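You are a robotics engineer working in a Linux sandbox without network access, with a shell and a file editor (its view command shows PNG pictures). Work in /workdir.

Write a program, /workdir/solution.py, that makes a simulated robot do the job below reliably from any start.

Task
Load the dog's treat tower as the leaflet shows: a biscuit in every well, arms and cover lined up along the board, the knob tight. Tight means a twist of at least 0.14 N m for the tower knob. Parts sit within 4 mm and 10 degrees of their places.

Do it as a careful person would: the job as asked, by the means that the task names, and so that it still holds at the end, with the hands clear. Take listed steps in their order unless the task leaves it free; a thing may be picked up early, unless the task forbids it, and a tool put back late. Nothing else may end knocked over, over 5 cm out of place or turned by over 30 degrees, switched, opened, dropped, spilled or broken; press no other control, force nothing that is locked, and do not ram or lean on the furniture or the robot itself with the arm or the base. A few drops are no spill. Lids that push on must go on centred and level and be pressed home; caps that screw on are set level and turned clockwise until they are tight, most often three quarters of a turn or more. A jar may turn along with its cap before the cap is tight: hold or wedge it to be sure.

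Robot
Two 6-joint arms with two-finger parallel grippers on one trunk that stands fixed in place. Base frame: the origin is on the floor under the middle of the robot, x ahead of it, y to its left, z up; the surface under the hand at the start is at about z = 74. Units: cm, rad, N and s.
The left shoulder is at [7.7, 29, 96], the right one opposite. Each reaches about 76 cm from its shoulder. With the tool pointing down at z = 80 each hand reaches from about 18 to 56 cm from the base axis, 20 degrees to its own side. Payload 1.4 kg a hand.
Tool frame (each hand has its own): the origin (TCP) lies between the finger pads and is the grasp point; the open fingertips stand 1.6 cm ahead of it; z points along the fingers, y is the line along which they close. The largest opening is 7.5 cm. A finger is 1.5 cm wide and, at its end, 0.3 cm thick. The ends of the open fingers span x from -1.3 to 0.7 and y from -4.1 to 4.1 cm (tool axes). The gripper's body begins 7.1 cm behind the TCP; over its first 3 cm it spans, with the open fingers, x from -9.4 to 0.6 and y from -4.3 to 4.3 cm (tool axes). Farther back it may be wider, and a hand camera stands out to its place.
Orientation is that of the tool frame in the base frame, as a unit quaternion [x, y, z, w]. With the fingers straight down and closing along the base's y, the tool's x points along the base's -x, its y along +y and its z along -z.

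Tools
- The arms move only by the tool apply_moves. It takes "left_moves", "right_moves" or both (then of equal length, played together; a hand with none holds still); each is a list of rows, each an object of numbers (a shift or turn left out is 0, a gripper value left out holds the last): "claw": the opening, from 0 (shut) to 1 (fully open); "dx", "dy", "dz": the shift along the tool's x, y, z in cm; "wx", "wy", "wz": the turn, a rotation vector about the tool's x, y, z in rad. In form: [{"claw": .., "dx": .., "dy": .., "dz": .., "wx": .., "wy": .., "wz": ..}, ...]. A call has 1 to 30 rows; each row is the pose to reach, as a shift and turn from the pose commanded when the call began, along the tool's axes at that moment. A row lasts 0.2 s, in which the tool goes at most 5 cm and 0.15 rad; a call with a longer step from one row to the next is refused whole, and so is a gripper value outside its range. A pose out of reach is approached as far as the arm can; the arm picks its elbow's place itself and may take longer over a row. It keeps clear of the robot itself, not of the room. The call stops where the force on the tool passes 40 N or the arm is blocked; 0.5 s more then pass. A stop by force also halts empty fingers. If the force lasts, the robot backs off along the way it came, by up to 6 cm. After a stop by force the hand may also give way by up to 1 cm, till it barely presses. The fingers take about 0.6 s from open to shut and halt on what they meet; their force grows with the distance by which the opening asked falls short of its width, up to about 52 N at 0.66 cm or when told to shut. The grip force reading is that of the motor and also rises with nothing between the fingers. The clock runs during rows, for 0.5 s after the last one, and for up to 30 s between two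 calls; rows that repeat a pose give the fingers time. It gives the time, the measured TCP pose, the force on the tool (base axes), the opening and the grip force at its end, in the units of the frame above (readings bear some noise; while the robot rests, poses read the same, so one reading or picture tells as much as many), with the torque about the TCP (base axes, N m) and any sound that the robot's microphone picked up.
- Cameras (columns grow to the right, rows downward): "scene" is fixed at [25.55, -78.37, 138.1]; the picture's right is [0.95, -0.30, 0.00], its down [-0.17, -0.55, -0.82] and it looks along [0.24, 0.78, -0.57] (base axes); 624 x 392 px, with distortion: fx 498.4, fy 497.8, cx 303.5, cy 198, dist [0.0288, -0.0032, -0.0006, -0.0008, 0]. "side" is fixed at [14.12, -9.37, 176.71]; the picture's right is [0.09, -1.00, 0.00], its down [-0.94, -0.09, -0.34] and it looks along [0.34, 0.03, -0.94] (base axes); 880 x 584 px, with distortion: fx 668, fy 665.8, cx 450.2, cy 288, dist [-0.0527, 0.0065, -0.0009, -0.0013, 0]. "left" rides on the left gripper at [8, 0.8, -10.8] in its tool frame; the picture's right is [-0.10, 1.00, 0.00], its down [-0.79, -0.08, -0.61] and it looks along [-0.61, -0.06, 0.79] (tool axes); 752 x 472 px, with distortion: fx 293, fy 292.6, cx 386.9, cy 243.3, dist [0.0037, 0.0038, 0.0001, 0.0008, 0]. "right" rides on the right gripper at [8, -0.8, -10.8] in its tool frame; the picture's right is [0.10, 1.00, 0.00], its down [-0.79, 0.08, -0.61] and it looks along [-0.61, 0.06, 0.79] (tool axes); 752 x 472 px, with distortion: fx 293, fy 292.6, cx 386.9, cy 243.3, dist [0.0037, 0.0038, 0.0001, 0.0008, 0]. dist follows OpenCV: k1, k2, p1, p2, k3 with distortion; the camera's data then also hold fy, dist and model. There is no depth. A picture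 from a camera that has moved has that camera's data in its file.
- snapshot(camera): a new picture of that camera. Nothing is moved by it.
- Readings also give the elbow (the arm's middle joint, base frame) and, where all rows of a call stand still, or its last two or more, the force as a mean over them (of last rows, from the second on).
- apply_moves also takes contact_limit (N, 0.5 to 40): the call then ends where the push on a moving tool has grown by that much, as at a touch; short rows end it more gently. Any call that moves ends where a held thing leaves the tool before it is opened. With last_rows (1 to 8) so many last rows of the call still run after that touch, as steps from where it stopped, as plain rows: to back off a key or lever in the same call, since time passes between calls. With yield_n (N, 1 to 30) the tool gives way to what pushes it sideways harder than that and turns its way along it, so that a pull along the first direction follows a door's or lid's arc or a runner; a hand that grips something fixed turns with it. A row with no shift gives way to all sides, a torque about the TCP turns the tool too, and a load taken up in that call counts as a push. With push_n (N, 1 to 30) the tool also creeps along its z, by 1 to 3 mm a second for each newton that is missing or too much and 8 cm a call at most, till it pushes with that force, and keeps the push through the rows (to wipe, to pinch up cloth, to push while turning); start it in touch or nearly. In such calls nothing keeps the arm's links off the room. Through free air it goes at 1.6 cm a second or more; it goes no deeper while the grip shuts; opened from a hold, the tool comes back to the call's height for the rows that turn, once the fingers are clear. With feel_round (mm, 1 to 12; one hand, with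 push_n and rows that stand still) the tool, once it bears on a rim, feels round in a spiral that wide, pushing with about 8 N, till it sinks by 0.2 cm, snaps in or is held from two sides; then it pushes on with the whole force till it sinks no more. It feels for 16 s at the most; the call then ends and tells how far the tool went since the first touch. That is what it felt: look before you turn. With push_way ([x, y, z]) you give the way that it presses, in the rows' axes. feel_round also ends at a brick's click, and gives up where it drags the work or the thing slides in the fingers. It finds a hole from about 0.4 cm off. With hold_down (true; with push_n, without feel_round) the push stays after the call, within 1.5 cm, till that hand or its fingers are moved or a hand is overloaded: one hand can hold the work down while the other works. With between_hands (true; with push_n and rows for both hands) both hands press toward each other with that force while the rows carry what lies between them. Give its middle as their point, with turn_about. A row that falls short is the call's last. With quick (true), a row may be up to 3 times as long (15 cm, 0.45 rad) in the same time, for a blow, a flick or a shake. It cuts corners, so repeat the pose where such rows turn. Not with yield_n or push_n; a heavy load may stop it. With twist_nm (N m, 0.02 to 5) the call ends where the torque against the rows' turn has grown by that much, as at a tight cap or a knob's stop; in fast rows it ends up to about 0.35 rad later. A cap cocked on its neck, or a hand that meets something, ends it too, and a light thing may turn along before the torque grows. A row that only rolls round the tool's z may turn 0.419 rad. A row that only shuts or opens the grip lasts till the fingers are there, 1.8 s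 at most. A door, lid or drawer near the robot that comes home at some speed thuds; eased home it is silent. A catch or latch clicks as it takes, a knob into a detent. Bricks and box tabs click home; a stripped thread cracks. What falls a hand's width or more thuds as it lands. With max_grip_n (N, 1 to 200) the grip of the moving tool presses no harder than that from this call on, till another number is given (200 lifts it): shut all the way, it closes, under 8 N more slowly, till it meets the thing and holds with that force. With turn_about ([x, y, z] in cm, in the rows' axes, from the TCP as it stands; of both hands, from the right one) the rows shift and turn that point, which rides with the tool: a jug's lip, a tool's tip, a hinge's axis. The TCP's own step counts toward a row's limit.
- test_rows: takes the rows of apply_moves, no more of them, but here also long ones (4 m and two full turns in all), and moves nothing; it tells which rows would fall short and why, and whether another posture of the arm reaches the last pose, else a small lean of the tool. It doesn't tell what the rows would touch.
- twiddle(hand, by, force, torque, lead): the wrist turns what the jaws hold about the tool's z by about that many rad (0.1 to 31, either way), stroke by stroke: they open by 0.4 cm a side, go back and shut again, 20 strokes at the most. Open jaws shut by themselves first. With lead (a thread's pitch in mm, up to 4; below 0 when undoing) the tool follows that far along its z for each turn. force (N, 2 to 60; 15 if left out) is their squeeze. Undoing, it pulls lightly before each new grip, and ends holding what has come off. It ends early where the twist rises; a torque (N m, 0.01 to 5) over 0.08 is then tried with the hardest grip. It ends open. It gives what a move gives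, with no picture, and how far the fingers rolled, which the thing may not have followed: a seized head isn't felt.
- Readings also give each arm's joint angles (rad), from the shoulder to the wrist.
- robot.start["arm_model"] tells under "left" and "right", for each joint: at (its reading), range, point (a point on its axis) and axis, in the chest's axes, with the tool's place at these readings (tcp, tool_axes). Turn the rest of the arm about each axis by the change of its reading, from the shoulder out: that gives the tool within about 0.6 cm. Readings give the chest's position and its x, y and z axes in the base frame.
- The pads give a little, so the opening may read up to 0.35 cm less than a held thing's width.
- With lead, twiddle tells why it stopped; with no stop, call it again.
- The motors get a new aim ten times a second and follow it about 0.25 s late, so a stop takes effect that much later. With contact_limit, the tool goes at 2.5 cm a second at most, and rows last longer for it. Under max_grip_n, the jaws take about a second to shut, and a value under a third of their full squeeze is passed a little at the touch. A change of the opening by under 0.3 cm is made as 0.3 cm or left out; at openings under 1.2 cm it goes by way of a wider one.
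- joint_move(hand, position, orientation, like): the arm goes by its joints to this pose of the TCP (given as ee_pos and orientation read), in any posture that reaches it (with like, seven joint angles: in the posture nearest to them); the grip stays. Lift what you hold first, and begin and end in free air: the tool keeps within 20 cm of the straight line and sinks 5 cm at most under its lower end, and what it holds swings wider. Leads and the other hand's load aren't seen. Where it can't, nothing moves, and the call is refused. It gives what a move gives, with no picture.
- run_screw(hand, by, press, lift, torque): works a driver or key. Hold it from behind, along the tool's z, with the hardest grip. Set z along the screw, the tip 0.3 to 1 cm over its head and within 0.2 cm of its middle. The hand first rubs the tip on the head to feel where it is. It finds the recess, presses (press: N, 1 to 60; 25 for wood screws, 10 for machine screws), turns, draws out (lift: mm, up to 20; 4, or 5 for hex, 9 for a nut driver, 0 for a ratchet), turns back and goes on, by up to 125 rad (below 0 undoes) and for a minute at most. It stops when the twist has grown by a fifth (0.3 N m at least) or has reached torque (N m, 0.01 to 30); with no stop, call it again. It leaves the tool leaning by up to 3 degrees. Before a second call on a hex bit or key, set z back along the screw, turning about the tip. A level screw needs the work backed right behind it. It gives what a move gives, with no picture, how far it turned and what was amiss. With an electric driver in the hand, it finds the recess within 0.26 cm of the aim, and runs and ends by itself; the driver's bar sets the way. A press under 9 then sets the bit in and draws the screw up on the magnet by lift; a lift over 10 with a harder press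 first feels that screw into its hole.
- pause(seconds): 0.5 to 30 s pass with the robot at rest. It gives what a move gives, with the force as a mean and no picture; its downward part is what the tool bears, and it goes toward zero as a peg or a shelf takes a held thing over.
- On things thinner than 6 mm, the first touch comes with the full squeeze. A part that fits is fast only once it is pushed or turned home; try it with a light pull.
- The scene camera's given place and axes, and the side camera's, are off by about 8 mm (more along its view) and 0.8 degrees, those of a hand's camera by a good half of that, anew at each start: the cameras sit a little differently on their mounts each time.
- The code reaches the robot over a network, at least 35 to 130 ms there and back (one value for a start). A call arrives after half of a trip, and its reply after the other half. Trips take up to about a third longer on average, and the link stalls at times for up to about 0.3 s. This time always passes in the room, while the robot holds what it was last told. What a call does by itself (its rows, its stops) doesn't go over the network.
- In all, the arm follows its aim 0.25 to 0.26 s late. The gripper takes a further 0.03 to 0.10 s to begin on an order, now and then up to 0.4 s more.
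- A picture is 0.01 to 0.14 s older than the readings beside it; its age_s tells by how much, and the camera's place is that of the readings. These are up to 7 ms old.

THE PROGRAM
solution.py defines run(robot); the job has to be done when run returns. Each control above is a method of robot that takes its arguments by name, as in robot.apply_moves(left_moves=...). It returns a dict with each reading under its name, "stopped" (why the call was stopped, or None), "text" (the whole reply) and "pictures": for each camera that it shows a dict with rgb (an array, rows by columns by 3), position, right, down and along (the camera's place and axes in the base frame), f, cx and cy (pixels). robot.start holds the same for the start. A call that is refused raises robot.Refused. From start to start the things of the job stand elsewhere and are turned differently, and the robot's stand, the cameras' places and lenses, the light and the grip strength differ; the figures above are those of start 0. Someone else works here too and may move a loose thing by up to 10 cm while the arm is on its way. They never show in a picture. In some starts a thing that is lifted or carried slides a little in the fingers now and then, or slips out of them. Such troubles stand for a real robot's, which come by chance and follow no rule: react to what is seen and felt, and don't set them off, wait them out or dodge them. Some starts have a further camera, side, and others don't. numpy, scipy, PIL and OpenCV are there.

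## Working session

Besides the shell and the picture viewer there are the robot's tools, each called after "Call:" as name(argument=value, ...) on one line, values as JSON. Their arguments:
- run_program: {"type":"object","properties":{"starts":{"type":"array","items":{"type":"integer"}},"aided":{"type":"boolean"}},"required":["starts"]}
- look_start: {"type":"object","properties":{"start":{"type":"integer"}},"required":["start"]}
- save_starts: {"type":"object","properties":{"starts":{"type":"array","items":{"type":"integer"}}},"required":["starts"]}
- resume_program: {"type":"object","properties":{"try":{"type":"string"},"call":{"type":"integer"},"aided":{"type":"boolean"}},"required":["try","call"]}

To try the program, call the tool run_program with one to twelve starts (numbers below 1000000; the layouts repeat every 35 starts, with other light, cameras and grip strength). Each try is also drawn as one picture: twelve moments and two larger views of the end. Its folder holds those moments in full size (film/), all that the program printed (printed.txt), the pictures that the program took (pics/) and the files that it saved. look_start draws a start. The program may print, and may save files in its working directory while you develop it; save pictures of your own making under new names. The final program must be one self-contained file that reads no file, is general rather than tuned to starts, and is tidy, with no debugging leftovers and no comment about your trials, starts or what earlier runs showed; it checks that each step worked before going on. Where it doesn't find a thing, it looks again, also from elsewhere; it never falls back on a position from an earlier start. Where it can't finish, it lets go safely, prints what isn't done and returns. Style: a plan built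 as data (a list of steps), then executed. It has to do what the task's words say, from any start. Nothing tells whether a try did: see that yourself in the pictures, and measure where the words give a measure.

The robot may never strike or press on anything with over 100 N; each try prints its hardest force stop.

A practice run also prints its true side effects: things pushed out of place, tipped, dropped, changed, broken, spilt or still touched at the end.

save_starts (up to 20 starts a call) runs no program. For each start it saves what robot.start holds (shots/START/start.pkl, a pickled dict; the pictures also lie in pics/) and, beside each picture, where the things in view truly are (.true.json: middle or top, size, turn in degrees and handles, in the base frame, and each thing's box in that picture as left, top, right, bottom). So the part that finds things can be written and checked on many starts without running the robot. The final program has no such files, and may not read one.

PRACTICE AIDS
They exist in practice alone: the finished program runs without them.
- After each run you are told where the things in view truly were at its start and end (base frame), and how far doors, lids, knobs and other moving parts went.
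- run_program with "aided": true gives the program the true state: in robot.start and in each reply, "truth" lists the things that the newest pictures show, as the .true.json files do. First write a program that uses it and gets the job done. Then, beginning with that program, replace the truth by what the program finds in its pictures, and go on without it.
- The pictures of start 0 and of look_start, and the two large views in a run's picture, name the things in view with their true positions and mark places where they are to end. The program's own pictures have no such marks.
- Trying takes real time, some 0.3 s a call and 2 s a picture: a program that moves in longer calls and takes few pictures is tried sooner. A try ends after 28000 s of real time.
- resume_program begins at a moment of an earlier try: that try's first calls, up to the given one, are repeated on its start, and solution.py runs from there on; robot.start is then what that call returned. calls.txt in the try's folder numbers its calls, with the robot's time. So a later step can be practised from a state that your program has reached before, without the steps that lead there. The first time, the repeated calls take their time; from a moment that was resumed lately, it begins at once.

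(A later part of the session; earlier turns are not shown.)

```bash
cd /workdir; mkdir -p dev; cat > dev/common.py <<'E'
import pickle, json, numpy as np, cv2
def load(n):
    return pickle.load(open(f'/workdir/shots/{n}/start.pkl','rb'))
def truth(n):
    import glob
    out={}
    for f in sorted(glob.glob(f'/workdir/shots/{n}/pics/*.true.json')):
        for t in json.load(open(f))['things']:
            out[(t['name'],tuple(t['centre']))]=t
    return list(out.values())
def save(name,rgb): cv2.imwrite('/workdir/dev/'+name, np.ascontiguousarray(rgb[...,::-1]))
E
cd dev; python3 -c "
from common import *
for n in range(35):
    s=load(n); T=truth(n)
    print(n, list(s['pictures']), np.round(s['pictures']['scene']['position']), s['pictures']['scene']['rgb'].shape, round(s['pictures']['scene']['f']), s['pictures']['left']['rgb'].shape, s['pictures']['left']['f'], s['chest position'])
    for t in T:
        if 'biscuit' not in t['name']: print('    ',t['name'],t['centre'],t['size'],t['yaw'])
    print('     biscuits',[t['centre'][:2] for t in T if 'biscuit' in t['name']], [t['size'] for t in T if 'biscuit' in t['name']][0])
"
```

```text
0 ['scene', 'right', 'left', 'side'] [ 26. -78. 138.] (392, 624, 3) 498 (472, 752, 3) 293.0 [0.01, 0.0, 95.99]
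     treat tower board [62.0, -0.9, 80.4] [28.0, 17.0, 12.9] -79.0
     blue swivel arm [57.8, -21.2, 75.2] [19.5, 5.8, 2.4] -3.0
     yellow swivel arm [62.5, 29.1, 75.2] [19.5, 5.8, 2.4] 2.0
     green swivel arm [68.6, -33.4, 75.2] [19.5, 5.8, 2.4] 166.0
     white swivel cover [60.9, 20.9, 74.7] [19.5, 5.8, 1.4] 1.0
     tower knob [31.0, -13.3, 75.2] [3.9, 3.9, 2.4] -70.0
     biscuits [[32.5, 5.8], [43.8, 10.2], [32.8, -4.4], [45.0, 3.1], [41.6, -15.1], [40.5, -6.5]] [3.0, 3.0, 1.5]
1 ['scene', 'right', 'left', 'side'] [  5.  95. 175.] (392, 624, 3) 524 (472, 752, 3) 293.0 [0.02, 0.0, 96.01]
     treat tower board [57.0, 5.7, 80.4] [28.0, 17.0, 12.9] -84.0
     blue swivel arm [52.8, -14.4, 75.2] [19.5, 5.8, 2.4] -2.0
     yellow swivel arm [55.0, 35.5, 75.2] [19.5, 5.8, 2.4] 0.0
     green swivel arm [57.3, -30.9, 75.2] [19.5, 5.8, 2.4] 23.0
     white swivel cover [56.0, 25.9, 74.7] [19.5, 5.8, 1.4] -4.0
     tower knob [36.3, -5.3, 75.2] [3.9, 3.9, 2.4] 54.0
     biscuits [[53.0, 45.4], [32.5, 4.3], [42.0, 24.9], [31.3, -12.1], [24.8, 16.5], [38.0, 17.2]] [3.0, 3.0, 1.5]
2 ['scene', 'right', 'left', 'side'] [ 25. -83. 157.] (392, 624, 3) 466 (472, 752, 3) 293.0 [-0.01, -0.01, 96.01]
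     treat tower board [59.6, -14.7, 80.4] [28.0, 17.0, 12.9] 89.0
     blue swivel arm [56.3, -36.1, 75.2] [19.5, 5.8, 2.4] -9.0
     yellow swivel arm [68.7, 20.4, 75.2] [19.5, 5.8, 2.4] 10.0
     green swivel arm [43.6, -48.9, 75.2] [19.5, 5.8, 2.4] 178.0
     white swivel cover [56.8, 8.4, 74.7] [19.5, 5.8, 1.4] -15.0
     tower knob [70.1, -40.1, 75.2] [3.9, 3.9, 2.4] -5.0
     biscuits [[35.3, -2.2], [37.6, -8.0], [42.7, -35.2], [44.8, -12.5], [42.7, -27.9], [41.4, 14.5]] [3.0, 3.0, 1.5]
3 ['scene', 'right', 'left', 'side'] [  -9. -128.  196.] (392, 624, 3) 524 (472, 752, 3) 293.0 [-0.0, 0.01, 95.99]
     treat tower board [58.5, -4.3, 80.4] [28.0, 17.0, 12.9] -100.0
     blue swivel arm [58.3, -25.0, 75.2] [19.5, 5.8, 2.4] 2.0
     yellow swivel arm [36.4, 19.2, 75.2] [19.5, 5.8, 2.4] 115.0
     green swivel arm [63.8, -40.3, 75.2] [19.5, 5.8, 2.4] 13.0
     white swivel cover [59.8, 17.9, 74.7] [19.5, 5.8, 1.4] 2.0
     tower knob [41.4, -19.9, 75.2] [3.9, 3.9, 2.4] -97.0
     biscuits [[76.2, 22.8], [41.1, 5.9], [42.7, -26.5], [38.5, -2.4], [26.2, -19.0], [38.7, -11.6]] [3.0, 3.0, 1.5]
4 ['scene', 'right', 'left', 'side'] [  1. -73. 141.] (392, 624, 3) 475 (472, 752, 3) 293.0 [0.01, 0.03, 96.02]
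     treat tower board [55.4, -1.2, 80.4] [28.0, 17.0, 12.9] -89.0
     blue swivel arm [56.9, -22.4, 75.2] [19.5, 5.8, 2.4] -10.0
     yellow swivel arm [48.8, 36.0, 75.2] [19.5, 5.8, 2.4] -18.0
     green swivel arm [54.7, -37.0, 75.2] [19.5, 5.8, 2.4] 153.0
     white swivel cover [54.3, 22.9, 74.7] [19.5, 5.8, 1.4] 6.0
     tower knob [40.9, -6.7, 75.2] [3.9, 3.9, 2.4] -24.0
     biscuits [[32.4, 7.3], [35.7, 0.0], [38.7, 25.3], [29.8, 13.1], [39.6, -17.5], [30.5, -0.4]] [3.0, 3.0, 1.5]
5 ['scene', 'right', 'left', 'side'] [  -9. -134.  171.] (392, 624, 3) 524 (472, 752, 3) 293.0 [0.02, 0.0, 96.0]
     treat tower board [55.5, -7.0, 80.4] [28.0, 17.0, 12.9] -85.0
     blue swivel arm [53.1, -27.5, 75.2] [19.5, 5.8, 2.4] 7.0
     yellow swivel arm [32.5, 24.4, 75.2] [19.5, 5.8, 2.4] -18.0
     green swivel arm [53.9, -37.0, 75.2] [19.5, 5.8, 2.4] 2.0
     white swivel cover [54.1, 14.6, 74.7] [19.5, 5.8, 1.4] 4.0
     tower knob [39.4, -8.0, 75.2] [3.9, 3.9, 2.4] 107.0
     scrap tray [48.0, -57.2, 75.1] [13.0, 10.0, 2.2] -90.0
     biscuits [[51.8, 33.5], [68.8, 13.7], [35.4, -20.1], [39.8, -14.4], [29.2, 3.0], [39.2, -32.7]] [3.0, 3.0, 1.5]
6 ['scene', 'right', 'left', 'side'] [  0.  74. 141.] (392, 624, 3) 524 (472, 752, 3) 293.0 [0.0, 0.01, 96.0]
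     treat tower board [61.2, 8.8, 80.4] [28.0, 17.0, 12.9] 91.0
     blue swivel arm [64.2, -11.5, 75.2] [19.5, 5.8, 2.4] -5.0
     yellow swivel arm [59.2, 40.9, 75.2] [19.5, 5.8, 2.4] -35.0
     green swivel arm [66.4, -27.0, 75.2] [19.5, 5.8, 2.4] 76.0
     white swivel cover [37.6, 29.2, 74.7] [19.5, 5.8, 1.4] 90.0
     tower knob [51.7, -21.8, 75.2] [3.9, 3.9, 2.4] -107.0
     scrap tray [53.0, -42.2, 75.1] [13.0, 10.0, 2.2] -90.0
     biscuits [[32.8, 9.7], [45.9, -4.4], [44.8, 19.6], [44.7, 1.9], [45.1, 12.2], [40.7, -9.8]] [3.0, 3.0, 1.5]
7 ['scene', 'right', 'left', 'side'] [ 25.  86. 150.] (392, 624, 3) 519 (472, 752, 3) 293.0 [0.01, -0.01, 96.0]
     treat tower board [63.4, 0.8, 80.4] [28.0, 17.0, 12.9] -81.0
     blue swivel arm [33.2, -23.4, 75.2] [19.5, 5.8, 2.4] -77.0
     yellow swivel arm [65.3, 40.7, 75.2] [19.5, 5.8, 2.4] -50.0
     green swivel arm [62.9, -28.3, 75.2] [19.5, 5.8, 2.4] -170.0
     white swivel cover [61.1, 22.5, 74.7] [19.5, 5.8, 1.4] 169.0
     tower knob [47.5, -18.2, 75.2] [3.9, 3.9, 2.4] -151.0
     scrap tray [53.0, -52.2, 75.1] [13.0, 10.0, 2.2] -90.0
     thumb nut [53.5, -70.0, 86.0] [3.0, 3.0, 1.6] -90.0
     stove fan head [51.7, -70.0, 83.0] [15.2, 7.9, 4.5] -90.0
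     new module [53.5, -70.0, 80.5] [4.4, 4.4, 0.6] -90.0
     biscuits [[43.8, 26.6], [35.9, -8.1], [46.8, -6.2], [44.5, -24.5], [57.3, -18.7], [44.5, 6.2]] [3.0, 3.0, 1.5]
8 ['scene', 'right', 'left', 'side'] [ 27.  63. 159.] (392, 624, 3) 448 (472, 752, 3) 293.0 [-0.0, 0.01, 95.99]
     treat tower board [63.6, -2.3, 80.4] [28.0, 17.0, 12.9] -94.0
     blue swivel arm [65.5, -22.2, 75.2] [19.5, 5.8, 2.4] -179.0
     yellow swivel arm [57.2, 30.2, 75.2] [19.5, 5.8, 2.4] -5.0
     green swivel arm [51.8, -35.3, 75.2] [19.5, 5.8, 2.4] -158.0
     white swivel cover [56.1, 19.9, 74.7] [19.5, 5.8, 1.4] 7.0
     tower knob [40.9, -21.4, 75.2] [3.9, 3.9, 2.4] -75.0
     scrap tray [53.0, -52.2, 75.1] [13.0, 10.0, 2.2] -90.0
     biscuits [[51.7, 39.8], [46.3, 10.9], [44.4, -3.9], [46.2, -9.9], [50.3, -22.8], [32.8, -1.6]] [3.0, 3.0, 1.5]
9 ['scene', 'right', 'left', 'side'] [ 81. -54. 155.] (392, 624, 3) 453 (472, 752, 3) 293.0 [-0.0, -0.0, 96.01]
     treat tower board [50.9, -4.9, 80.4] [28.0, 17.0, 12.9] -95.0
     blue swivel arm [39.7, -29.1, 75.2] [19.5, 5.8, 2.4] 173.0
     yellow swivel arm [47.4, 32.0, 75.2] [19.5, 5.8, 2.4] 174.0
     green swivel arm [53.0, -40.2, 75.2] [19.5, 5.8, 2.4] -176.0
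     white swivel cover [54.9, 16.7, 74.7] [19.5, 5.8, 1.4] -7.0
     tower knob [30.7, -10.4, 75.2] [3.9, 3.9, 2.4] 78.0
     scrap tray [48.0, -57.2, 75.1] [13.0, 10.0, 2.2] -90.0
     biscuits [[40.0, 24.3], [36.9, -2.6], [34.7, 6.5], [57.1, -27.8], [64.7, -31.1], [36.4, -17.2]] [3.0, 3.0, 1.5]
10 ['scene', 'right', 'left', 'side'] [ 29. -71. 146.] (392, 624, 3) 470 (472, 752, 3) 293.0 [0.01, 0.01, 96.01]
     treat tower board [60.0, 1.4, 80.4] [28.0, 17.0, 12.9] 91.0
     blue swivel arm [62.4, -17.5, 75.2] [19.5, 5.8, 2.4] 0.0
     yellow swivel arm [60.0, 30.5, 75.2] [19.5, 5.8, 2.4] 0.0
     green swivel arm [68.1, -32.6, 75.2] [19.5, 5.8, 2.4] 166.0
     white swivel cover [59.1, 22.7, 74.7] [19.5, 5.8, 1.4] 0.0
     tower knob [41.5, -24.5, 75.2] [3.9, 3.9, 2.4] 88.0
     biscuits [[44.5, -9.0], [36.3, -12.7], [54.5, 37.6], [39.6, -18.6], [42.7, 1.5], [40.7, 15.8]] [3.0, 3.0, 1.5]
11 ['scene', 'right', 'left', 'side'] [ 38.  75. 142.] (392, 624, 3) 420 (472, 752, 3) 293.0 [-0.0, 0.0, 96.02]
     treat tower board [61.5, 1.6, 80.4] [28.0, 17.0, 12.9] -94.0
     blue swivel arm [67.4, -20.7, 75.2] [19.5, 5.8, 2.4] 10.0
     yellow swivel arm [48.6, 36.8, 75.2] [19.5, 5.8, 2.4] -2.0
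     green swivel arm [62.5, -34.2, 75.2] [19.5, 5.8, 2.4] -10.0
     white swivel cover [60.0, 23.1, 74.7] [19.5, 5.8, 1.4] -6.0
     tower knob [41.3, -9.7, 75.2] [3.9, 3.9, 2.4] 30.0
     biscuits [[48.3, 9.3], [35.7, 23.7], [39.1, -16.0], [33.9, 14.4], [47.2, -0.3], [48.8, -22.3]] [3.0, 3.0, 1.5]
12 ['scene', 'right', 'left', 'side'] [ 10. -41. 171.] (392, 624, 3) 524 (472, 752, 3) 293.0 [0.01, 0.01, 96.0]
     treat tower board [64.0, -3.9, 80.4] [28.0, 17.0, 12.9] -91.0
     blue swivel arm [60.0, -26.5, 75.2] [19.5, 5.8, 2.4] 0.0
     yellow swivel arm [59.6, 32.4, 75.2] [19.5, 5.8, 2.4] 133.0
     green swivel arm [49.1, -38.9, 75.2] [19.5, 5.8, 2.4] -19.0
     white swivel cover [58.3, 18.4, 74.7] [19.5, 5.8, 1.4] 2.0
     tower knob [48.4, -6.7, 75.2] [3.9, 3.9, 2.4] -167.0
     scrap tray [53.0, -57.2, 75.1] [13.0, 10.0, 2.2] -90.0
     thumb nut [53.5, -75.0, 86.0] [3.0, 3.0, 1.6] -90.0
     stove fan head [51.7, -75.0, 83.0] [15.2, 7.9, 4.5] -90.0
     biscuits [[42.7, 16.4], [46.2, -23.0], [41.7, -1.5], [50.6, 3.4], [38.2, -26.0], [50.0, 9.2]] [3.0, 3.0, 1.5]
13 ['scene', 'right', 'left', 'side'] [ 14. -76. 136.] (392, 624, 3) 485 (472, 752, 3) 293.0 [0.0, 0.02, 96.01]
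     treat tower board [56.0, -1.4, 80.4] [28.0, 17.0, 12.9] -80.0
     blue swivel arm [55.0, -21.5, 75.2] [19.5, 5.8, 2.4] 0.0
     yellow swivel arm [37.0, 30.3, 75.2] [19.5, 5.8, 2.4] 98.0
     green swivel arm [54.9, -35.8, 75.2] [19.5, 5.8, 2.4] 178.0
     white swivel cover [56.6, 21.7, 74.7] [19.5, 5.8, 1.4] 8.0
     tower knob [40.4, -27.3, 75.2] [3.9, 3.9, 2.4] 106.0
     biscuits [[66.5, 31.1], [38.0, 11.5], [35.4, -19.3], [37.4, -6.0], [37.6, -12.7], [31.4, 15.2]] [3.0, 3.0, 1.5]
14 ['scene', 'right', 'left', 'side'] [ 13.  54. 174.] (392, 624, 3) 460 (472, 752, 3) 293.0 [-0.01, -0.01, 96.0]
     treat tower board [57.6, -6.9, 80.4] [28.0, 17.0, 12.9] -95.0
     blue swivel arm [53.5, -27.1, 75.2] [19.5, 5.8, 2.4] -5.0
     yellow swivel arm [39.0, 17.8, 75.2] [19.5, 5.8, 2.4] 18.0
     green swivel arm [60.1, -38.2, 75.2] [19.5, 5.8, 2.4] 2.0
     white swivel cover [59.0, 37.3, 74.7] [19.5, 5.8, 1.4] 149.0
     tower knob [39.2, 5.2, 75.2] [3.9, 3.9, 2.4] 169.0
     biscuits [[41.6, -18.1], [30.6, 4.6], [57.2, 17.9], [39.8, -9.6], [29.7, -12.2], [35.0, -20.4]] [3.0, 3.0, 1.5]
15 ['scene', 'right', 'left', 'side'] [ 27.  91. 141.] (392, 624, 3) 498 (472, 752, 3) 293.0 [0.0, 0.0, 96.0]
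     treat tower board [59.5, 3.5, 80.4] [28.0, 17.0, 12.9] 82.0
     blue swivel arm [64.8, -18.5, 75.2] [19.5, 5.8, 2.4] -1.0
     yellow swivel arm [35.8, 34.2, 75.2] [19.5, 5.8, 2.4] 7.0
     green swivel arm [55.2, -32.6, 75.2] [19.5, 5.8, 2.4] -161.0
     white swivel cover [61.4, 40.1, 74.7] [19.5, 5.8, 1.4] -51.0
     tower knob [26.2, -6.6, 75.2] [3.9, 3.9, 2.4] -92.0
     scrap tray [48.0, -47.2, 75.1] [13.0, 10.0, 2.2] -90.0
     biscuits [[31.3, 25.1], [37.5, -14.5], [35.0, -0.2], [44.2, -13.7], [44.0, 5.9], [33.1, 14.2]] [3.0, 3.0, 1.5]
16 ['scene', 'right', 'left', 'side'] [ 22.  72. 143.] (392, 624, 3) 441 (472, 752, 3) 293.0 [-0.0, 0.0, 96.02]
     treat tower board [61.8, -11.1, 80.4] [28.0, 17.0, 12.9] -88.0
     blue swivel arm [59.9, -31.5, 75.2] [19.5, 5.8, 2.4] 1.0
     yellow swivel arm [53.4, 29.3, 75.2] [19.5, 5.8, 2.4] 101.0
     green swivel arm [48.8, -44.5, 75.2] [19.5, 5.8, 2.4] 18.0
     white swivel cover [58.7, 12.5, 74.7] [19.5, 5.8, 1.4] 0.0
     tower knob [28.7, -7.9, 75.2] [3.9, 3.9, 2.4] -131.0
     biscuits [[37.2, -25.7], [33.2, 2.9], [40.9, 4.1], [41.9, -4.7], [46.7, -13.0], [44.8, -22.4]] [3.0, 3.0, 1.5]
17 ['scene', 'right', 'left', 'side'] [ 15. -77. 142.] (392, 624, 3) 508 (472, 752, 3) 293.0 [0.01, -0.03, 95.99]
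     treat tower board [59.3, 1.8, 80.4] [28.0, 17.0, 12.9] -82.0
     blue swivel arm [55.9, -20.4, 75.2] [19.5, 5.8, 2.4] 9.0
     yellow swivel arm [29.4, 17.3, 75.2] [19.5, 5.8, 2.4] 69.0
     green swivel arm [66.9, -33.3, 75.2] [19.5, 5.8, 2.4] -13.0
     white swivel cover [49.9, 34.1, 74.7] [19.5, 5.8, 1.4] 113.0
     tower knob [34.5, -27.1, 75.2] [3.9, 3.9, 2.4] -118.0
     scrap tray [48.0, -52.2, 75.1] [13.0, 10.0, 2.2] -90.0
     biscuits [[43.2, -3.8], [24.2, -8.6], [32.6, -2.4], [52.5, -31.3], [37.7, -8.9], [40.4, -19.3]] [3.0, 3.0, 1.5]
18 ['scene', 'right', 'left', 'side'] [ 81. -64. 166.] (392, 624, 3) 441 (472, 752, 3) 293.0 [0.01, 0.02, 96.0]
     treat tower board [61.9, -4.1, 80.4] [28.0, 17.0, 12.9] -92.0
     blue swivel arm [57.9, -25.1, 75.2] [19.5, 5.8, 2.4] -12.0
     yellow swivel arm [72.4, 33.9, 75.2] [19.5, 5.8, 2.4] -28.0
     green swivel arm [64.0, -39.2, 75.2] [19.5, 5.8, 2.4] 157.0
     white swivel cover [61.6, 17.9, 74.7] [19.5, 5.8, 1.4] -8.0
     tower knob [45.0, -14.8, 75.2] [3.9, 3.9, 2.4] -10.0
     biscuits [[38.0, 4.0], [40.9, 13.8], [48.8, 5.7], [38.8, -24.1], [43.6, 1.3], [45.9, -5.4]] [3.0, 3.0, 1.5]
19 ['scene', 'right', 'left', 'side'] [ 21. -68. 156.] (392, 624, 3) 409 (472, 752, 3) 293.0 [-0.01, -0.0, 95.99]
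     treat tower board [56.5, -1.2, 80.4] [28.0, 17.0, 12.9] -77.0
     blue swivel arm [54.5, -23.1, 75.2] [19.5, 5.8, 2.4] 0.0
     yellow swivel arm [40.5, 36.2, 75.2] [19.5, 5.8, 2.4] 52.0
     green swivel arm [53.7, -35.9, 75.2] [19.5, 5.8, 2.4] 27.0
     white swivel cover [62.5, 28.9, 74.7] [19.5, 5.8, 1.4] 87.0
     tower knob [26.0, -11.7, 75.2] [3.9, 3.9, 2.4] -106.0
     biscuits [[36.9, -3.2], [53.1, 21.5], [39.3, -9.5], [23.5, 9.6], [33.4, 13.5], [32.5, -14.9]] [3.0, 3.0, 1.5]
20 ['scene', 'right', 'left', 'side'] [ 66. -73. 163.] (392, 624, 3) 398 (472, 752, 3) 293.0 [0.01, -0.01, 96.02]
     treat tower board [58.4, -6.7, 80.4] [28.0, 17.0, 12.9] -84.0
     blue swivel arm [56.4, -27.7, 75.2] [19.5, 5.8, 2.4] -1.0
     yellow swivel arm [64.4, 27.8, 75.2] [19.5, 5.8, 2.4] -178.0
     green swivel arm [56.7, -40.7, 75.2] [19.5, 5.8, 2.4] 142.0
     white swivel cover [51.0, 15.0, 74.7] [19.5, 5.8, 1.4] 0.0
     tower knob [39.9, -22.7, 75.2] [3.9, 3.9, 2.4] -96.0
     scrap tray [48.0, -57.2, 75.1] [13.0, 10.0, 2.2] -90.0
     biscuits [[49.2, 29.3], [38.2, 26.6], [44.3, -12.2], [37.9, -2.7], [33.9, 9.1], [31.9, -25.2]] [3.0, 3.0, 1.5]
21 ['scene', 'right', 'left', 'side'] [ 26. -89. 142.] (392, 624, 3) 469 (472, 752, 3) 293.0 [-0.0, 0.0, 95.98]
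     treat tower board [63.4, -7.8, 80.4] [28.0, 17.0, 12.9] -84.0
     blue swivel arm [57.4, -30.6, 75.2] [19.5, 5.8, 2.4] -3.0
     yellow swivel arm [58.0, 23.4, 75.2] [19.5, 5.8, 2.4] -174.0
     green swivel arm [59.9, -43.4, 75.2] [19.5, 5.8, 2.4] 164.0
     white swivel cover [57.4, 14.0, 74.7] [19.5, 5.8, 1.4] -1.0
     tower knob [34.9, -31.9, 75.2] [3.9, 3.9, 2.4] -13.0
     biscuits [[42.9, -7.7], [48.3, -11.3], [48.6, 1.0], [32.2, 7.8], [43.0, -19.8], [41.9, 8.5]] [3.0, 3.0, 1.5]
22 ['scene', 'right', 'left', 'side'] [ 80. -58. 162.] (392, 624, 3) 433 (472, 752, 3) 293.0 [-0.01, 0.01, 95.97]
     treat tower board [57.2, 5.8, 80.4] [28.0, 17.0, 12.9] -92.0
     blue swivel arm [55.3, -13.2, 75.2] [19.5, 5.8, 2.4] 2.0
     yellow swivel arm [57.2, 42.5, 75.2] [19.5, 5.8, 2.4] 12.0
     green swivel arm [60.7, -31.4, 75.2] [19.5, 5.8, 2.4] -171.0
     white swivel cover [58.2, 27.3, 74.7] [19.5, 5.8, 1.4] 178.0
     tower knob [35.4, -3.6, 75.2] [3.9, 3.9, 2.4] -28.0
     scrap tray [48.0, -47.2, 75.1] [13.0, 10.0, 2.2] -90.0
     thumb nut [48.5, -65.0, 86.0] [3.0, 3.0, 1.6] -90.0
     stove fan head [46.7, -65.0, 83.0] [15.2, 7.9, 4.5] -90.0
     stove fan foot [48.5, -65.0, 80.1] [12.4, 8.4, 12.2] -90.0
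     biscuits [[44.7, 33.7], [44.0, 7.7], [37.8, 6.9], [46.6, -21.7], [41.9, -27.4], [38.3, 23.6]] [3.0, 3.0, 1.5]
23 ['scene', 'right', 'left', 'side'] [ 29. -99. 138.] (392, 624, 3) 474 (472, 752, 3) 293.0 [-0.01, 0.0, 95.99]
     treat tower board [67.0, -16.0, 80.4] [28.0, 17.0, 12.9] 89.0
     blue swivel arm [65.0, -37.0, 75.2] [19.5, 5.8, 2.4] 3.0
     yellow swivel arm [58.4, 22.3, 75.2] [19.5, 5.8, 2.4] -19.0
     green swivel arm [73.0, -51.6, 75.2] [19.5, 5.8, 2.4] 151.0
     white swivel cover [60.6, 7.0, 74.7] [19.5, 5.8, 1.4] -26.0
     tower knob [39.2, -11.4, 75.2] [3.9, 3.9, 2.4] 31.0
     biscuits [[49.2, -26.8], [33.3, -25.9], [51.3, -14.9], [42.7, 9.1], [46.9, -50.4], [31.9, 6.0]] [3.0, 3.0, 1.5]
24 ['scene', 'right', 'left', 'side'] [ 13.  90. 141.] (392, 624, 3) 513 (472, 752, 3) 293.0 [0.0, 0.02, 96.0]
     treat tower board [61.9, 5.7, 80.4] [28.0, 17.0, 12.9] 92.0
     blue swivel arm [64.6, -19.7, 75.2] [19.5, 5.8, 2.4] 5.0
     yellow swivel arm [57.7, 43.2, 75.2] [19.5, 5.8, 2.4] -63.0
     green swivel arm [47.2, -29.9, 75.2] [19.5, 5.8, 2.4] -174.0
     white swivel cover [59.5, 27.2, 74.7] [19.5, 5.8, 1.4] -3.0
     tower knob [47.0, -15.6, 75.2] [3.9, 3.9, 2.4] -87.0
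     biscuits [[31.3, -3.4], [35.1, 32.0], [37.0, -9.0], [37.6, 4.6], [38.2, -20.2], [27.6, 11.5]] [3.0, 3.0, 1.5]
25 ['scene', 'right', 'left', 'side'] [ 82. -55. 164.] (392, 624, 3) 415 (472, 752, 3) 293.0 [-0.01, -0.01, 95.99]
     treat tower board [58.6, -6.9, 80.4] [28.0, 17.0, 12.9] -90.0
     blue swivel arm [55.0, -26.5, 75.2] [19.5, 5.8, 2.4] 0.0
     yellow swivel arm [61.6, 29.1, 75.2] [19.5, 5.8, 2.4] 161.0
     green swivel arm [51.5, -40.1, 75.2] [19.5, 5.8, 2.4] 3.0
     white swivel cover [54.8, 14.8, 74.7] [19.5, 5.8, 1.4] -7.0
     tower knob [34.4, -5.1, 75.2] [3.9, 3.9, 2.4] 55.0
     biscuits [[36.9, -16.6], [45.3, -13.5], [40.3, -23.4], [35.5, 18.9], [39.6, 11.1], [43.6, -7.5]] [3.0, 3.0, 1.5]
26 ['scene', 'right', 'left', 'side'] [  7.  76. 138.] (392, 624, 3) 507 (472, 752, 3) 293.0 [0.01, 0.0, 95.99]
     treat tower board [59.0, -1.6, 80.4] [28.0, 17.0, 12.9] 77.0
     blue swivel arm [53.2, -22.0, 75.2] [19.5, 5.8, 2.4] 2.0
     yellow swivel arm [49.6, 29.4, 75.2] [19.5, 5.8, 2.4] -6.0
     green swivel arm [60.0, -32.6, 75.2] [19.5, 5.8, 2.4] -169.0
     white swivel cover [58.4, 20.0, 74.7] [19.5, 5.8, 1.4] 176.0
     tower knob [42.9, -2.9, 75.2] [3.9, 3.9, 2.4] -90.0
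     biscuits [[57.5, 39.3], [39.6, 8.9], [30.1, 2.7], [34.0, -17.3], [36.5, 18.5], [29.5, -12.1]] [3.0, 3.0, 1.5]
27 ['scene', 'right', 'left', 'side'] [ 73.  68. 145.] (392, 624, 3) 421 (472, 752, 3) 293.0 [-0.01, -0.01, 96.0]
     treat tower board [58.9, -8.9, 80.4] [28.0, 17.0, 12.9] -82.0
     blue swivel arm [39.6, -30.8, 75.2] [19.5, 5.8, 2.4] 7.0
     yellow swivel arm [55.7, 24.9, 75.2] [19.5, 5.8, 2.4] 4.0
     green swivel arm [72.1, -44.6, 75.2] [19.5, 5.8, 2.4] 77.0
     white swivel cover [57.5, 13.7, 74.7] [19.5, 5.8, 1.4] 13.0
     tower knob [41.9, -18.0, 75.2] [3.9, 3.9, 2.4] -169.0
     biscuits [[45.1, 2.3], [44.0, -11.2], [59.7, 34.5], [44.0, 9.6], [37.0, 5.0], [39.8, -3.5]] [3.0, 3.0, 1.5]
28 ['scene', 'right', 'left', 'side'] [ 28.  62. 161.] (392, 624, 3) 514 (472, 752, 3) 293.0 [0.02, -0.0, 96.01]
     treat tower board [60.7, 1.3, 80.4] [28.0, 17.0, 12.9] -85.0
     blue swivel arm [62.7, -21.6, 75.2] [19.5, 5.8, 2.4] 13.0
     yellow swivel arm [68.7, 30.8, 75.2] [19.5, 5.8, 2.4] -4.0
     green swivel arm [62.2, -32.7, 75.2] [19.5, 5.8, 2.4] -173.0
     white swivel cover [57.8, 21.4, 74.7] [19.5, 5.8, 1.4] -1.0
     tower knob [42.1, 2.6, 75.2] [3.9, 3.9, 2.4] 6.0
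     biscuits [[42.6, 12.0], [50.9, 35.7], [54.5, 29.4], [43.3, -28.9], [36.0, 12.9], [39.1, -4.9]] [3.0, 3.0, 1.5]
29 ['scene', 'right', 'left', 'side'] [ 69.  80. 190.] (392, 624, 3) 478 (472, 752, 3) 293.0 [0.0, 0.0, 96.01]
     treat tower board [51.2, -8.6, 80.4] [28.0, 17.0, 12.9] -94.0
     blue swivel arm [60.4, -29.0, 75.2] [19.5, 5.8, 2.4] -176.0
     yellow swivel arm [57.9, 29.6, 75.2] [19.5, 5.8, 2.4] -152.0
     green swivel arm [63.8, -43.8, 75.2] [19.5, 5.8, 2.4] -20.0
     white swivel cover [54.2, 11.5, 74.7] [19.5, 5.8, 1.4] 3.0
     tower knob [43.0, -33.2, 75.2] [3.9, 3.9, 2.4] 173.0
     scrap tray [48.0, -62.2, 75.1] [13.0, 10.0, 2.2] -90.0
     thumb nut [48.5, -80.0, 86.0] [3.0, 3.0, 1.6] -90.0
     stove fan head [46.7, -80.0, 83.0] [15.2, 7.9, 4.5] -90.0
     new module [48.5, -80.0, 80.5] [4.4, 4.4, 0.6] -90.0
     biscuits [[36.9, 1.5], [31.6, -11.5], [37.5, -9.1], [36.1, -39.9], [43.1, -26.8], [30.6, -27.4]] [3.0, 3.0, 1.5]
30 ['scene', 'right', 'left', 'side'] [ 35. -83. 138.] (392, 624, 3) 460 (472, 752, 3) 293.0 [-0.01, 0.0, 95.98]
     treat tower board [58.0, -1.3, 80.4] [28.0, 17.0, 12.9] 101.0
     blue swivel arm [60.0, -22.3, 75.2] [19.5, 5.8, 2.4] 3.0
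     yellow swivel arm [57.0, 34.2, 75.2] [19.5, 5.8, 2.4] 167.0
     green swivel arm [64.6, -34.8, 75.2] [19.5, 5.8, 2.4] -27.0
     white swivel cover [58.2, 19.6, 74.7] [19.5, 5.8, 1.4] 6.0
     tower knob [43.3, -21.0, 75.2] [3.9, 3.9, 2.4] 64.0
     biscuits [[33.3, 0.0], [42.6, 14.8], [31.5, 20.0], [39.8, -2.3], [41.6, 6.4], [34.8, -14.5]] [3.0, 3.0, 1.5]
31 ['scene', 'right', 'left', 'side'] [ 76. -71. 148.] (392, 624, 3) 478 (472, 752, 3) 293.0 [-0.01, -0.01, 96.0]
     treat tower board [55.8, 3.7, 80.4] [28.0, 17.0, 12.9] -111.0
     blue swivel arm [37.3, -21.7, 75.2] [19.5, 5.8, 2.4] -173.0
     yellow swivel arm [72.6, 38.2, 75.2] [19.5, 5.8, 2.4] 130.0
     green swivel arm [44.0, -32.7, 75.2] [19.5, 5.8, 2.4] 173.0
     white swivel cover [49.8, 41.2, 74.7] [19.5, 5.8, 1.4] 75.0
     tower knob [36.4, -4.7, 75.2] [3.9, 3.9, 2.4] -62.0
     biscuits [[50.0, 25.0], [36.7, 16.1], [29.8, -2.5], [33.5, 30.2], [43.9, 25.3], [55.6, -19.0]] [3.0, 3.0, 1.5]
32 ['scene', 'right', 'left', 'side'] [   6. -113.  165.] (392, 624, 3) 524 (472, 752, 3) 293.0 [-0.02, 0.01, 95.99]
     treat tower board [55.9, -16.0, 80.4] [28.0, 17.0, 12.9] -90.0
     blue swivel arm [61.1, -38.5, 75.2] [19.5, 5.8, 2.4] -8.0
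     yellow swivel arm [48.9, 24.0, 75.2] [19.5, 5.8, 2.4] 168.0
     green swivel arm [47.7, -52.0, 75.2] [19.5, 5.8, 2.4] 27.0
     white swivel cover [57.7, 4.7, 74.7] [19.5, 5.8, 1.4] 2.0
     tower knob [38.7, -18.2, 75.2] [3.9, 3.9, 2.4] 2.0
     scrap tray [48.0, -67.2, 75.1] [13.0, 10.0, 2.2] -90.0
     biscuits [[47.8, 11.8], [30.5, -29.9], [32.9, -20.3], [44.7, -40.2], [38.6, -7.3], [39.0, -35.2]] [3.0, 3.0, 1.5]
33 ['scene', 'right', 'left', 'side'] [ 87. -65. 153.] (392, 624, 3) 452 (472, 752, 3) 293.0 [-0.03, -0.01, 95.99]
     treat tower board [59.5, -6.3, 80.4] [28.0, 17.0, 12.9] -94.0
     blue swivel arm [60.8, -26.7, 75.2] [19.5, 5.8, 2.4] -2.0
     yellow swivel arm [60.3, 33.5, 75.2] [19.5, 5.8, 2.4] -12.0
     green swivel arm [63.3, -36.1, 75.2] [19.5, 5.8, 2.4] 175.0
     white swivel cover [56.9, 13.0, 74.7] [19.5, 5.8, 1.4] 0.0
     tower knob [31.1, -22.6, 75.2] [3.9, 3.9, 2.4] -127.0
     scrap tray [53.0, -57.2, 75.1] [13.0, 10.0, 2.2] -90.0
     thumb nut [53.5, -75.0, 86.0] [3.0, 3.0, 1.6] -90.0
     stove fan head [51.7, -75.0, 83.0] [15.2, 7.9, 4.5] -90.0
     biscuits [[40.8, 15.3], [53.2, 22.1], [45.6, -30.5], [39.5, -1.5], [44.9, -23.7], [40.6, -8.2]] [3.0, 3.0, 1.5]
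34 ['scene', 'right', 'left', 'side'] [ 81. -75. 141.] (392, 624, 3) 453 (472, 752, 3) 293.0 [0.0, 0.0, 95.99]
     treat tower board [62.1, 5.7, 80.4] [28.0, 17.0, 12.9] -81.0
     blue swivel arm [59.3, -15.9, 75.2] [19.5, 5.8, 2.4] -2.0
     yellow swivel arm [69.3, 41.5, 75.2] [19.5, 5.8, 2.4] 30.0
     green swivel arm [66.2, -30.6, 75.2] [19.5, 5.8, 2.4] 22.0
     white swivel cover [56.5, 26.8, 74.7] [19.5, 5.8, 1.4] 0.0
     tower knob [36.4, -17.6, 75.2] [3.9, 3.9, 2.4] -162.0
     biscuits [[45.8, 6.6], [40.8, 30.9], [47.5, -5.9], [37.7, -5.7], [43.9, 17.2], [50.9, -23.4]] [3.0, 3.0, 1.5]
```

```bash
cd /workdir/dev; python3 -c "
from common import *
s=load(0)
a=s['pictures']['side']['rgb'][0:290,200:680]
save('a.png',cv2.resize(a,None,fx=3,fy=3,interpolation=cv2.INTER_CUBIC))
a=s['pictures']['scene']['rgb'][40:360,260:600]
save('b.png',cv2.resize(a,None,fx=3.5,fy=3.5,interpolation=cv2.INTER_CUBIC))
"
```

```text
(no output)
```

View /workdir/dev/a.png

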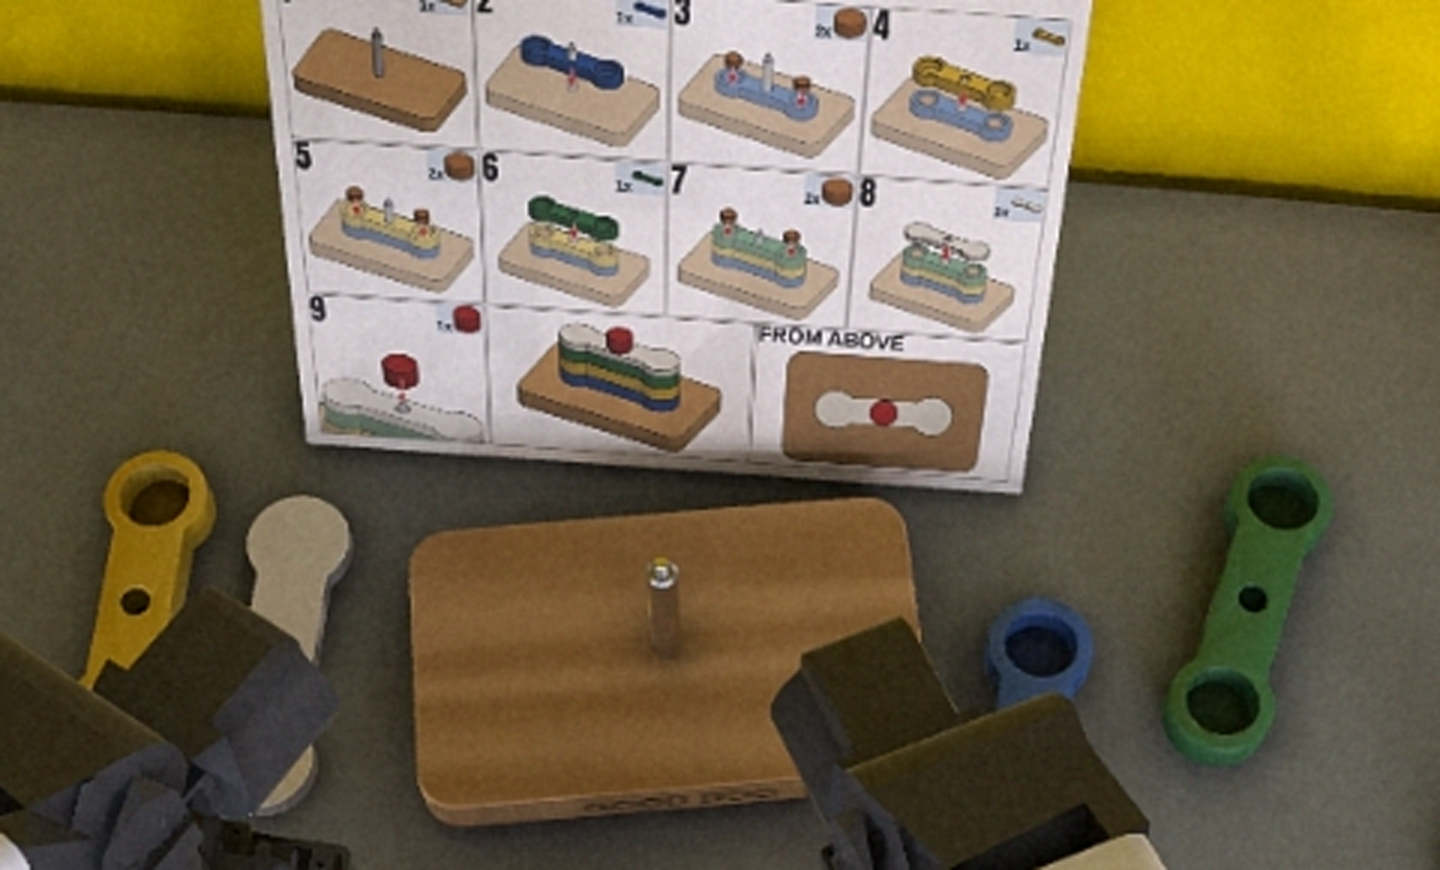

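View /workdir/dev/b.png

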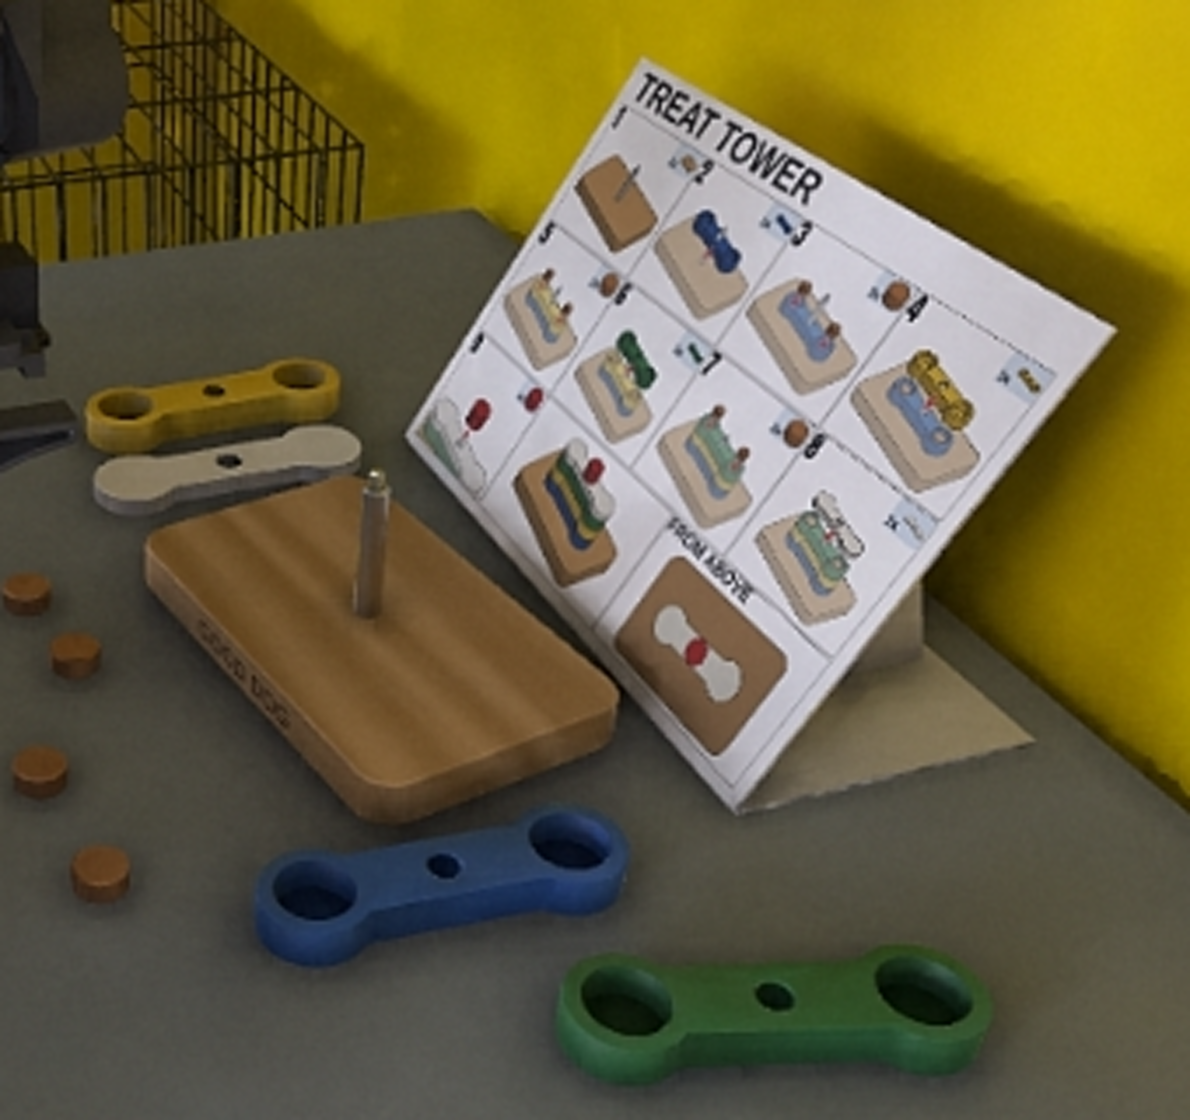

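```bash
cd /workdir/dev; python3 -c "
from common import *
for k,cam in enumerate(['side','scene']):
  for part in range(2):
    ims=[]
    for n in range(part*18,min(35,part*18+18)):
        a=load(n)['pictures'][cam]['rgb']
        a=cv2.resize(a,(440,292),interpolation=cv2.INTER_AREA).copy()
        cv2.putText(a,str(n),(5,25),0,0.9,(255,0,255),2)
        ims.append(a)
    while len(ims)<20: ims.append(np.zeros_like(ims[0]))
    save(f'm_{cam}{part}.png',np.vstack([np.hstack(ims[i:i+4]) for i in range(0,20,4)]))
for n in range(35):
    p=load(n)['pictures']['side']; print(n,p['position'],p['along'],p['f'],p['rgb'].shape)
"
```

```text
0 [ 14.12  -9.37 176.71] [ 0.3362  0.031  -0.9413] 668.0 (584, 880, 3)
1 [ 26.72  10.22 183.77] [ 0.1439 -0.0338 -0.989 ] 597.4 (584, 880, 3)
2 [ 60.28   4.68 187.33] [-0.0792 -0.1008 -0.9918] 575.6 (584, 880, 3)
3 [ 23.53 -17.55 182.64] [ 0.2225  0.0576 -0.9732] 660.8 (584, 880, 3)
4 [ 25.67  31.15 180.41] [ 0.1644 -0.2612 -0.9512] 731.8 (584, 880, 3)
5 [  8.02  28.22 205.65] [ 0.2572 -0.2858 -0.9231] 756.7 (584, 880, 3)
6 [ 21.33  -1.57 184.64] [ 0.2425  0.0242 -0.9699] 667.7 (584, 880, 3)
7 [ 21.1   -7.86 193.71] [ 0.2064  0.0181 -0.9783] 679.7 (584, 880, 3)
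8 [  4.75  31.86 209.29] [ 0.3227 -0.2219 -0.9201] 756.7 (584, 880, 3)
9 [ 22.29  -1.22 181.33] [ 0.1966  0.0017 -0.9805] 653.9 (584, 880, 3)
10 [ 52.5  -25.23 179.29] [-0.0864  0.1951 -0.977 ] 593.0 (584, 880, 3)
11 [ 57.3  -10.63 180.21] [-0.0766  0.1656 -0.9832] 530.1 (584, 880, 3)
12 [ 34.58  21.53 221.16] [ 0.085  -0.1953 -0.977 ] 756.7 (584, 880, 3)
13 [ 63.63   1.86 216.3 ] [-0.1879 -0.0111 -0.9821] 756.7 (584, 880, 3)
14 [ -8.16  -0.45 219.62] [ 0.3444  0.0235 -0.9385] 756.7 (584, 880, 3)
15 [ 51.26  24.89 225.16] [-0.0099 -0.1025 -0.9947] 712.9 (584, 880, 3)
16 [ 30.1  -13.6  186.03] [ 0.1488  0.0553 -0.9873] 658.5 (584, 880, 3)
17 [  0.34  15.72 218.02] [ 0.3391 -0.1058 -0.9348] 756.7 (584, 880, 3)
18 [  2.32 -26.35 219.2 ] [ 0.3675  0.1629 -0.9156] 756.7 (584, 880, 3)
19 [ 20.1   14.45 186.2 ] [ 0.1641 -0.086  -0.9827] 570.5 (584, 880, 3)
20 [  7.58  18.43 219.3 ] [ 0.2772 -0.1775 -0.9443] 756.7 (584, 880, 3)
21 [ 31.52 -18.25 185.04] [ 0.1123  0.1571 -0.9812] 664.9 (584, 880, 3)
22 [  6.48 -14.01 183.68] [ 0.359   0.1774 -0.9163] 741.7 (584, 880, 3)
23 [ 16.56 -55.87 214.3 ] [ 0.2026  0.3098 -0.929 ] 756.7 (584, 880, 3)
24 [  9.68   5.41 221.83] [ 0.2069  0.0157 -0.9782] 756.7 (584, 880, 3)
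25 [  9.3   11.2  219.24] [ 0.234  -0.0743 -0.9694] 756.7 (584, 880, 3)
26 [ 12.18   2.9  216.81] [ 0.2006 -0.0058 -0.9797] 756.7 (584, 880, 3)
27 [-1.2000e-01 -2.4370e+01  2.1533e+02] [ 0.3563  0.0786 -0.931 ] 756.7 (584, 880, 3)
28 [ 33.39   2.31 182.84] [ 0.1218  0.025  -0.9922] 589.5 (584, 880, 3)
29 [ 24.07  -1.39 189.4 ] [ 0.1736 -0.0389 -0.9841] 631.9 (584, 880, 3)
30 [ 25.5  -22.28 182.89] [ 0.2288  0.2312 -0.9456] 756.7 (584, 880, 3)
31 [ 14.91 -15.05 186.17] [ 0.2919  0.1971 -0.9359] 662.3 (584, 880, 3)
32 [ 18.45  -7.96 183.93] [ 0.1818  0.028  -0.9829] 575.2 (584, 880, 3)
33 [ 11.32 -14.22 181.96] [ 0.3515  0.08   -0.9328] 711.5 (584, 880, 3)
34 [ 28.79  34.75 187.68] [ 0.1749 -0.2054 -0.9629] 627.9 (584, 880, 3)
```

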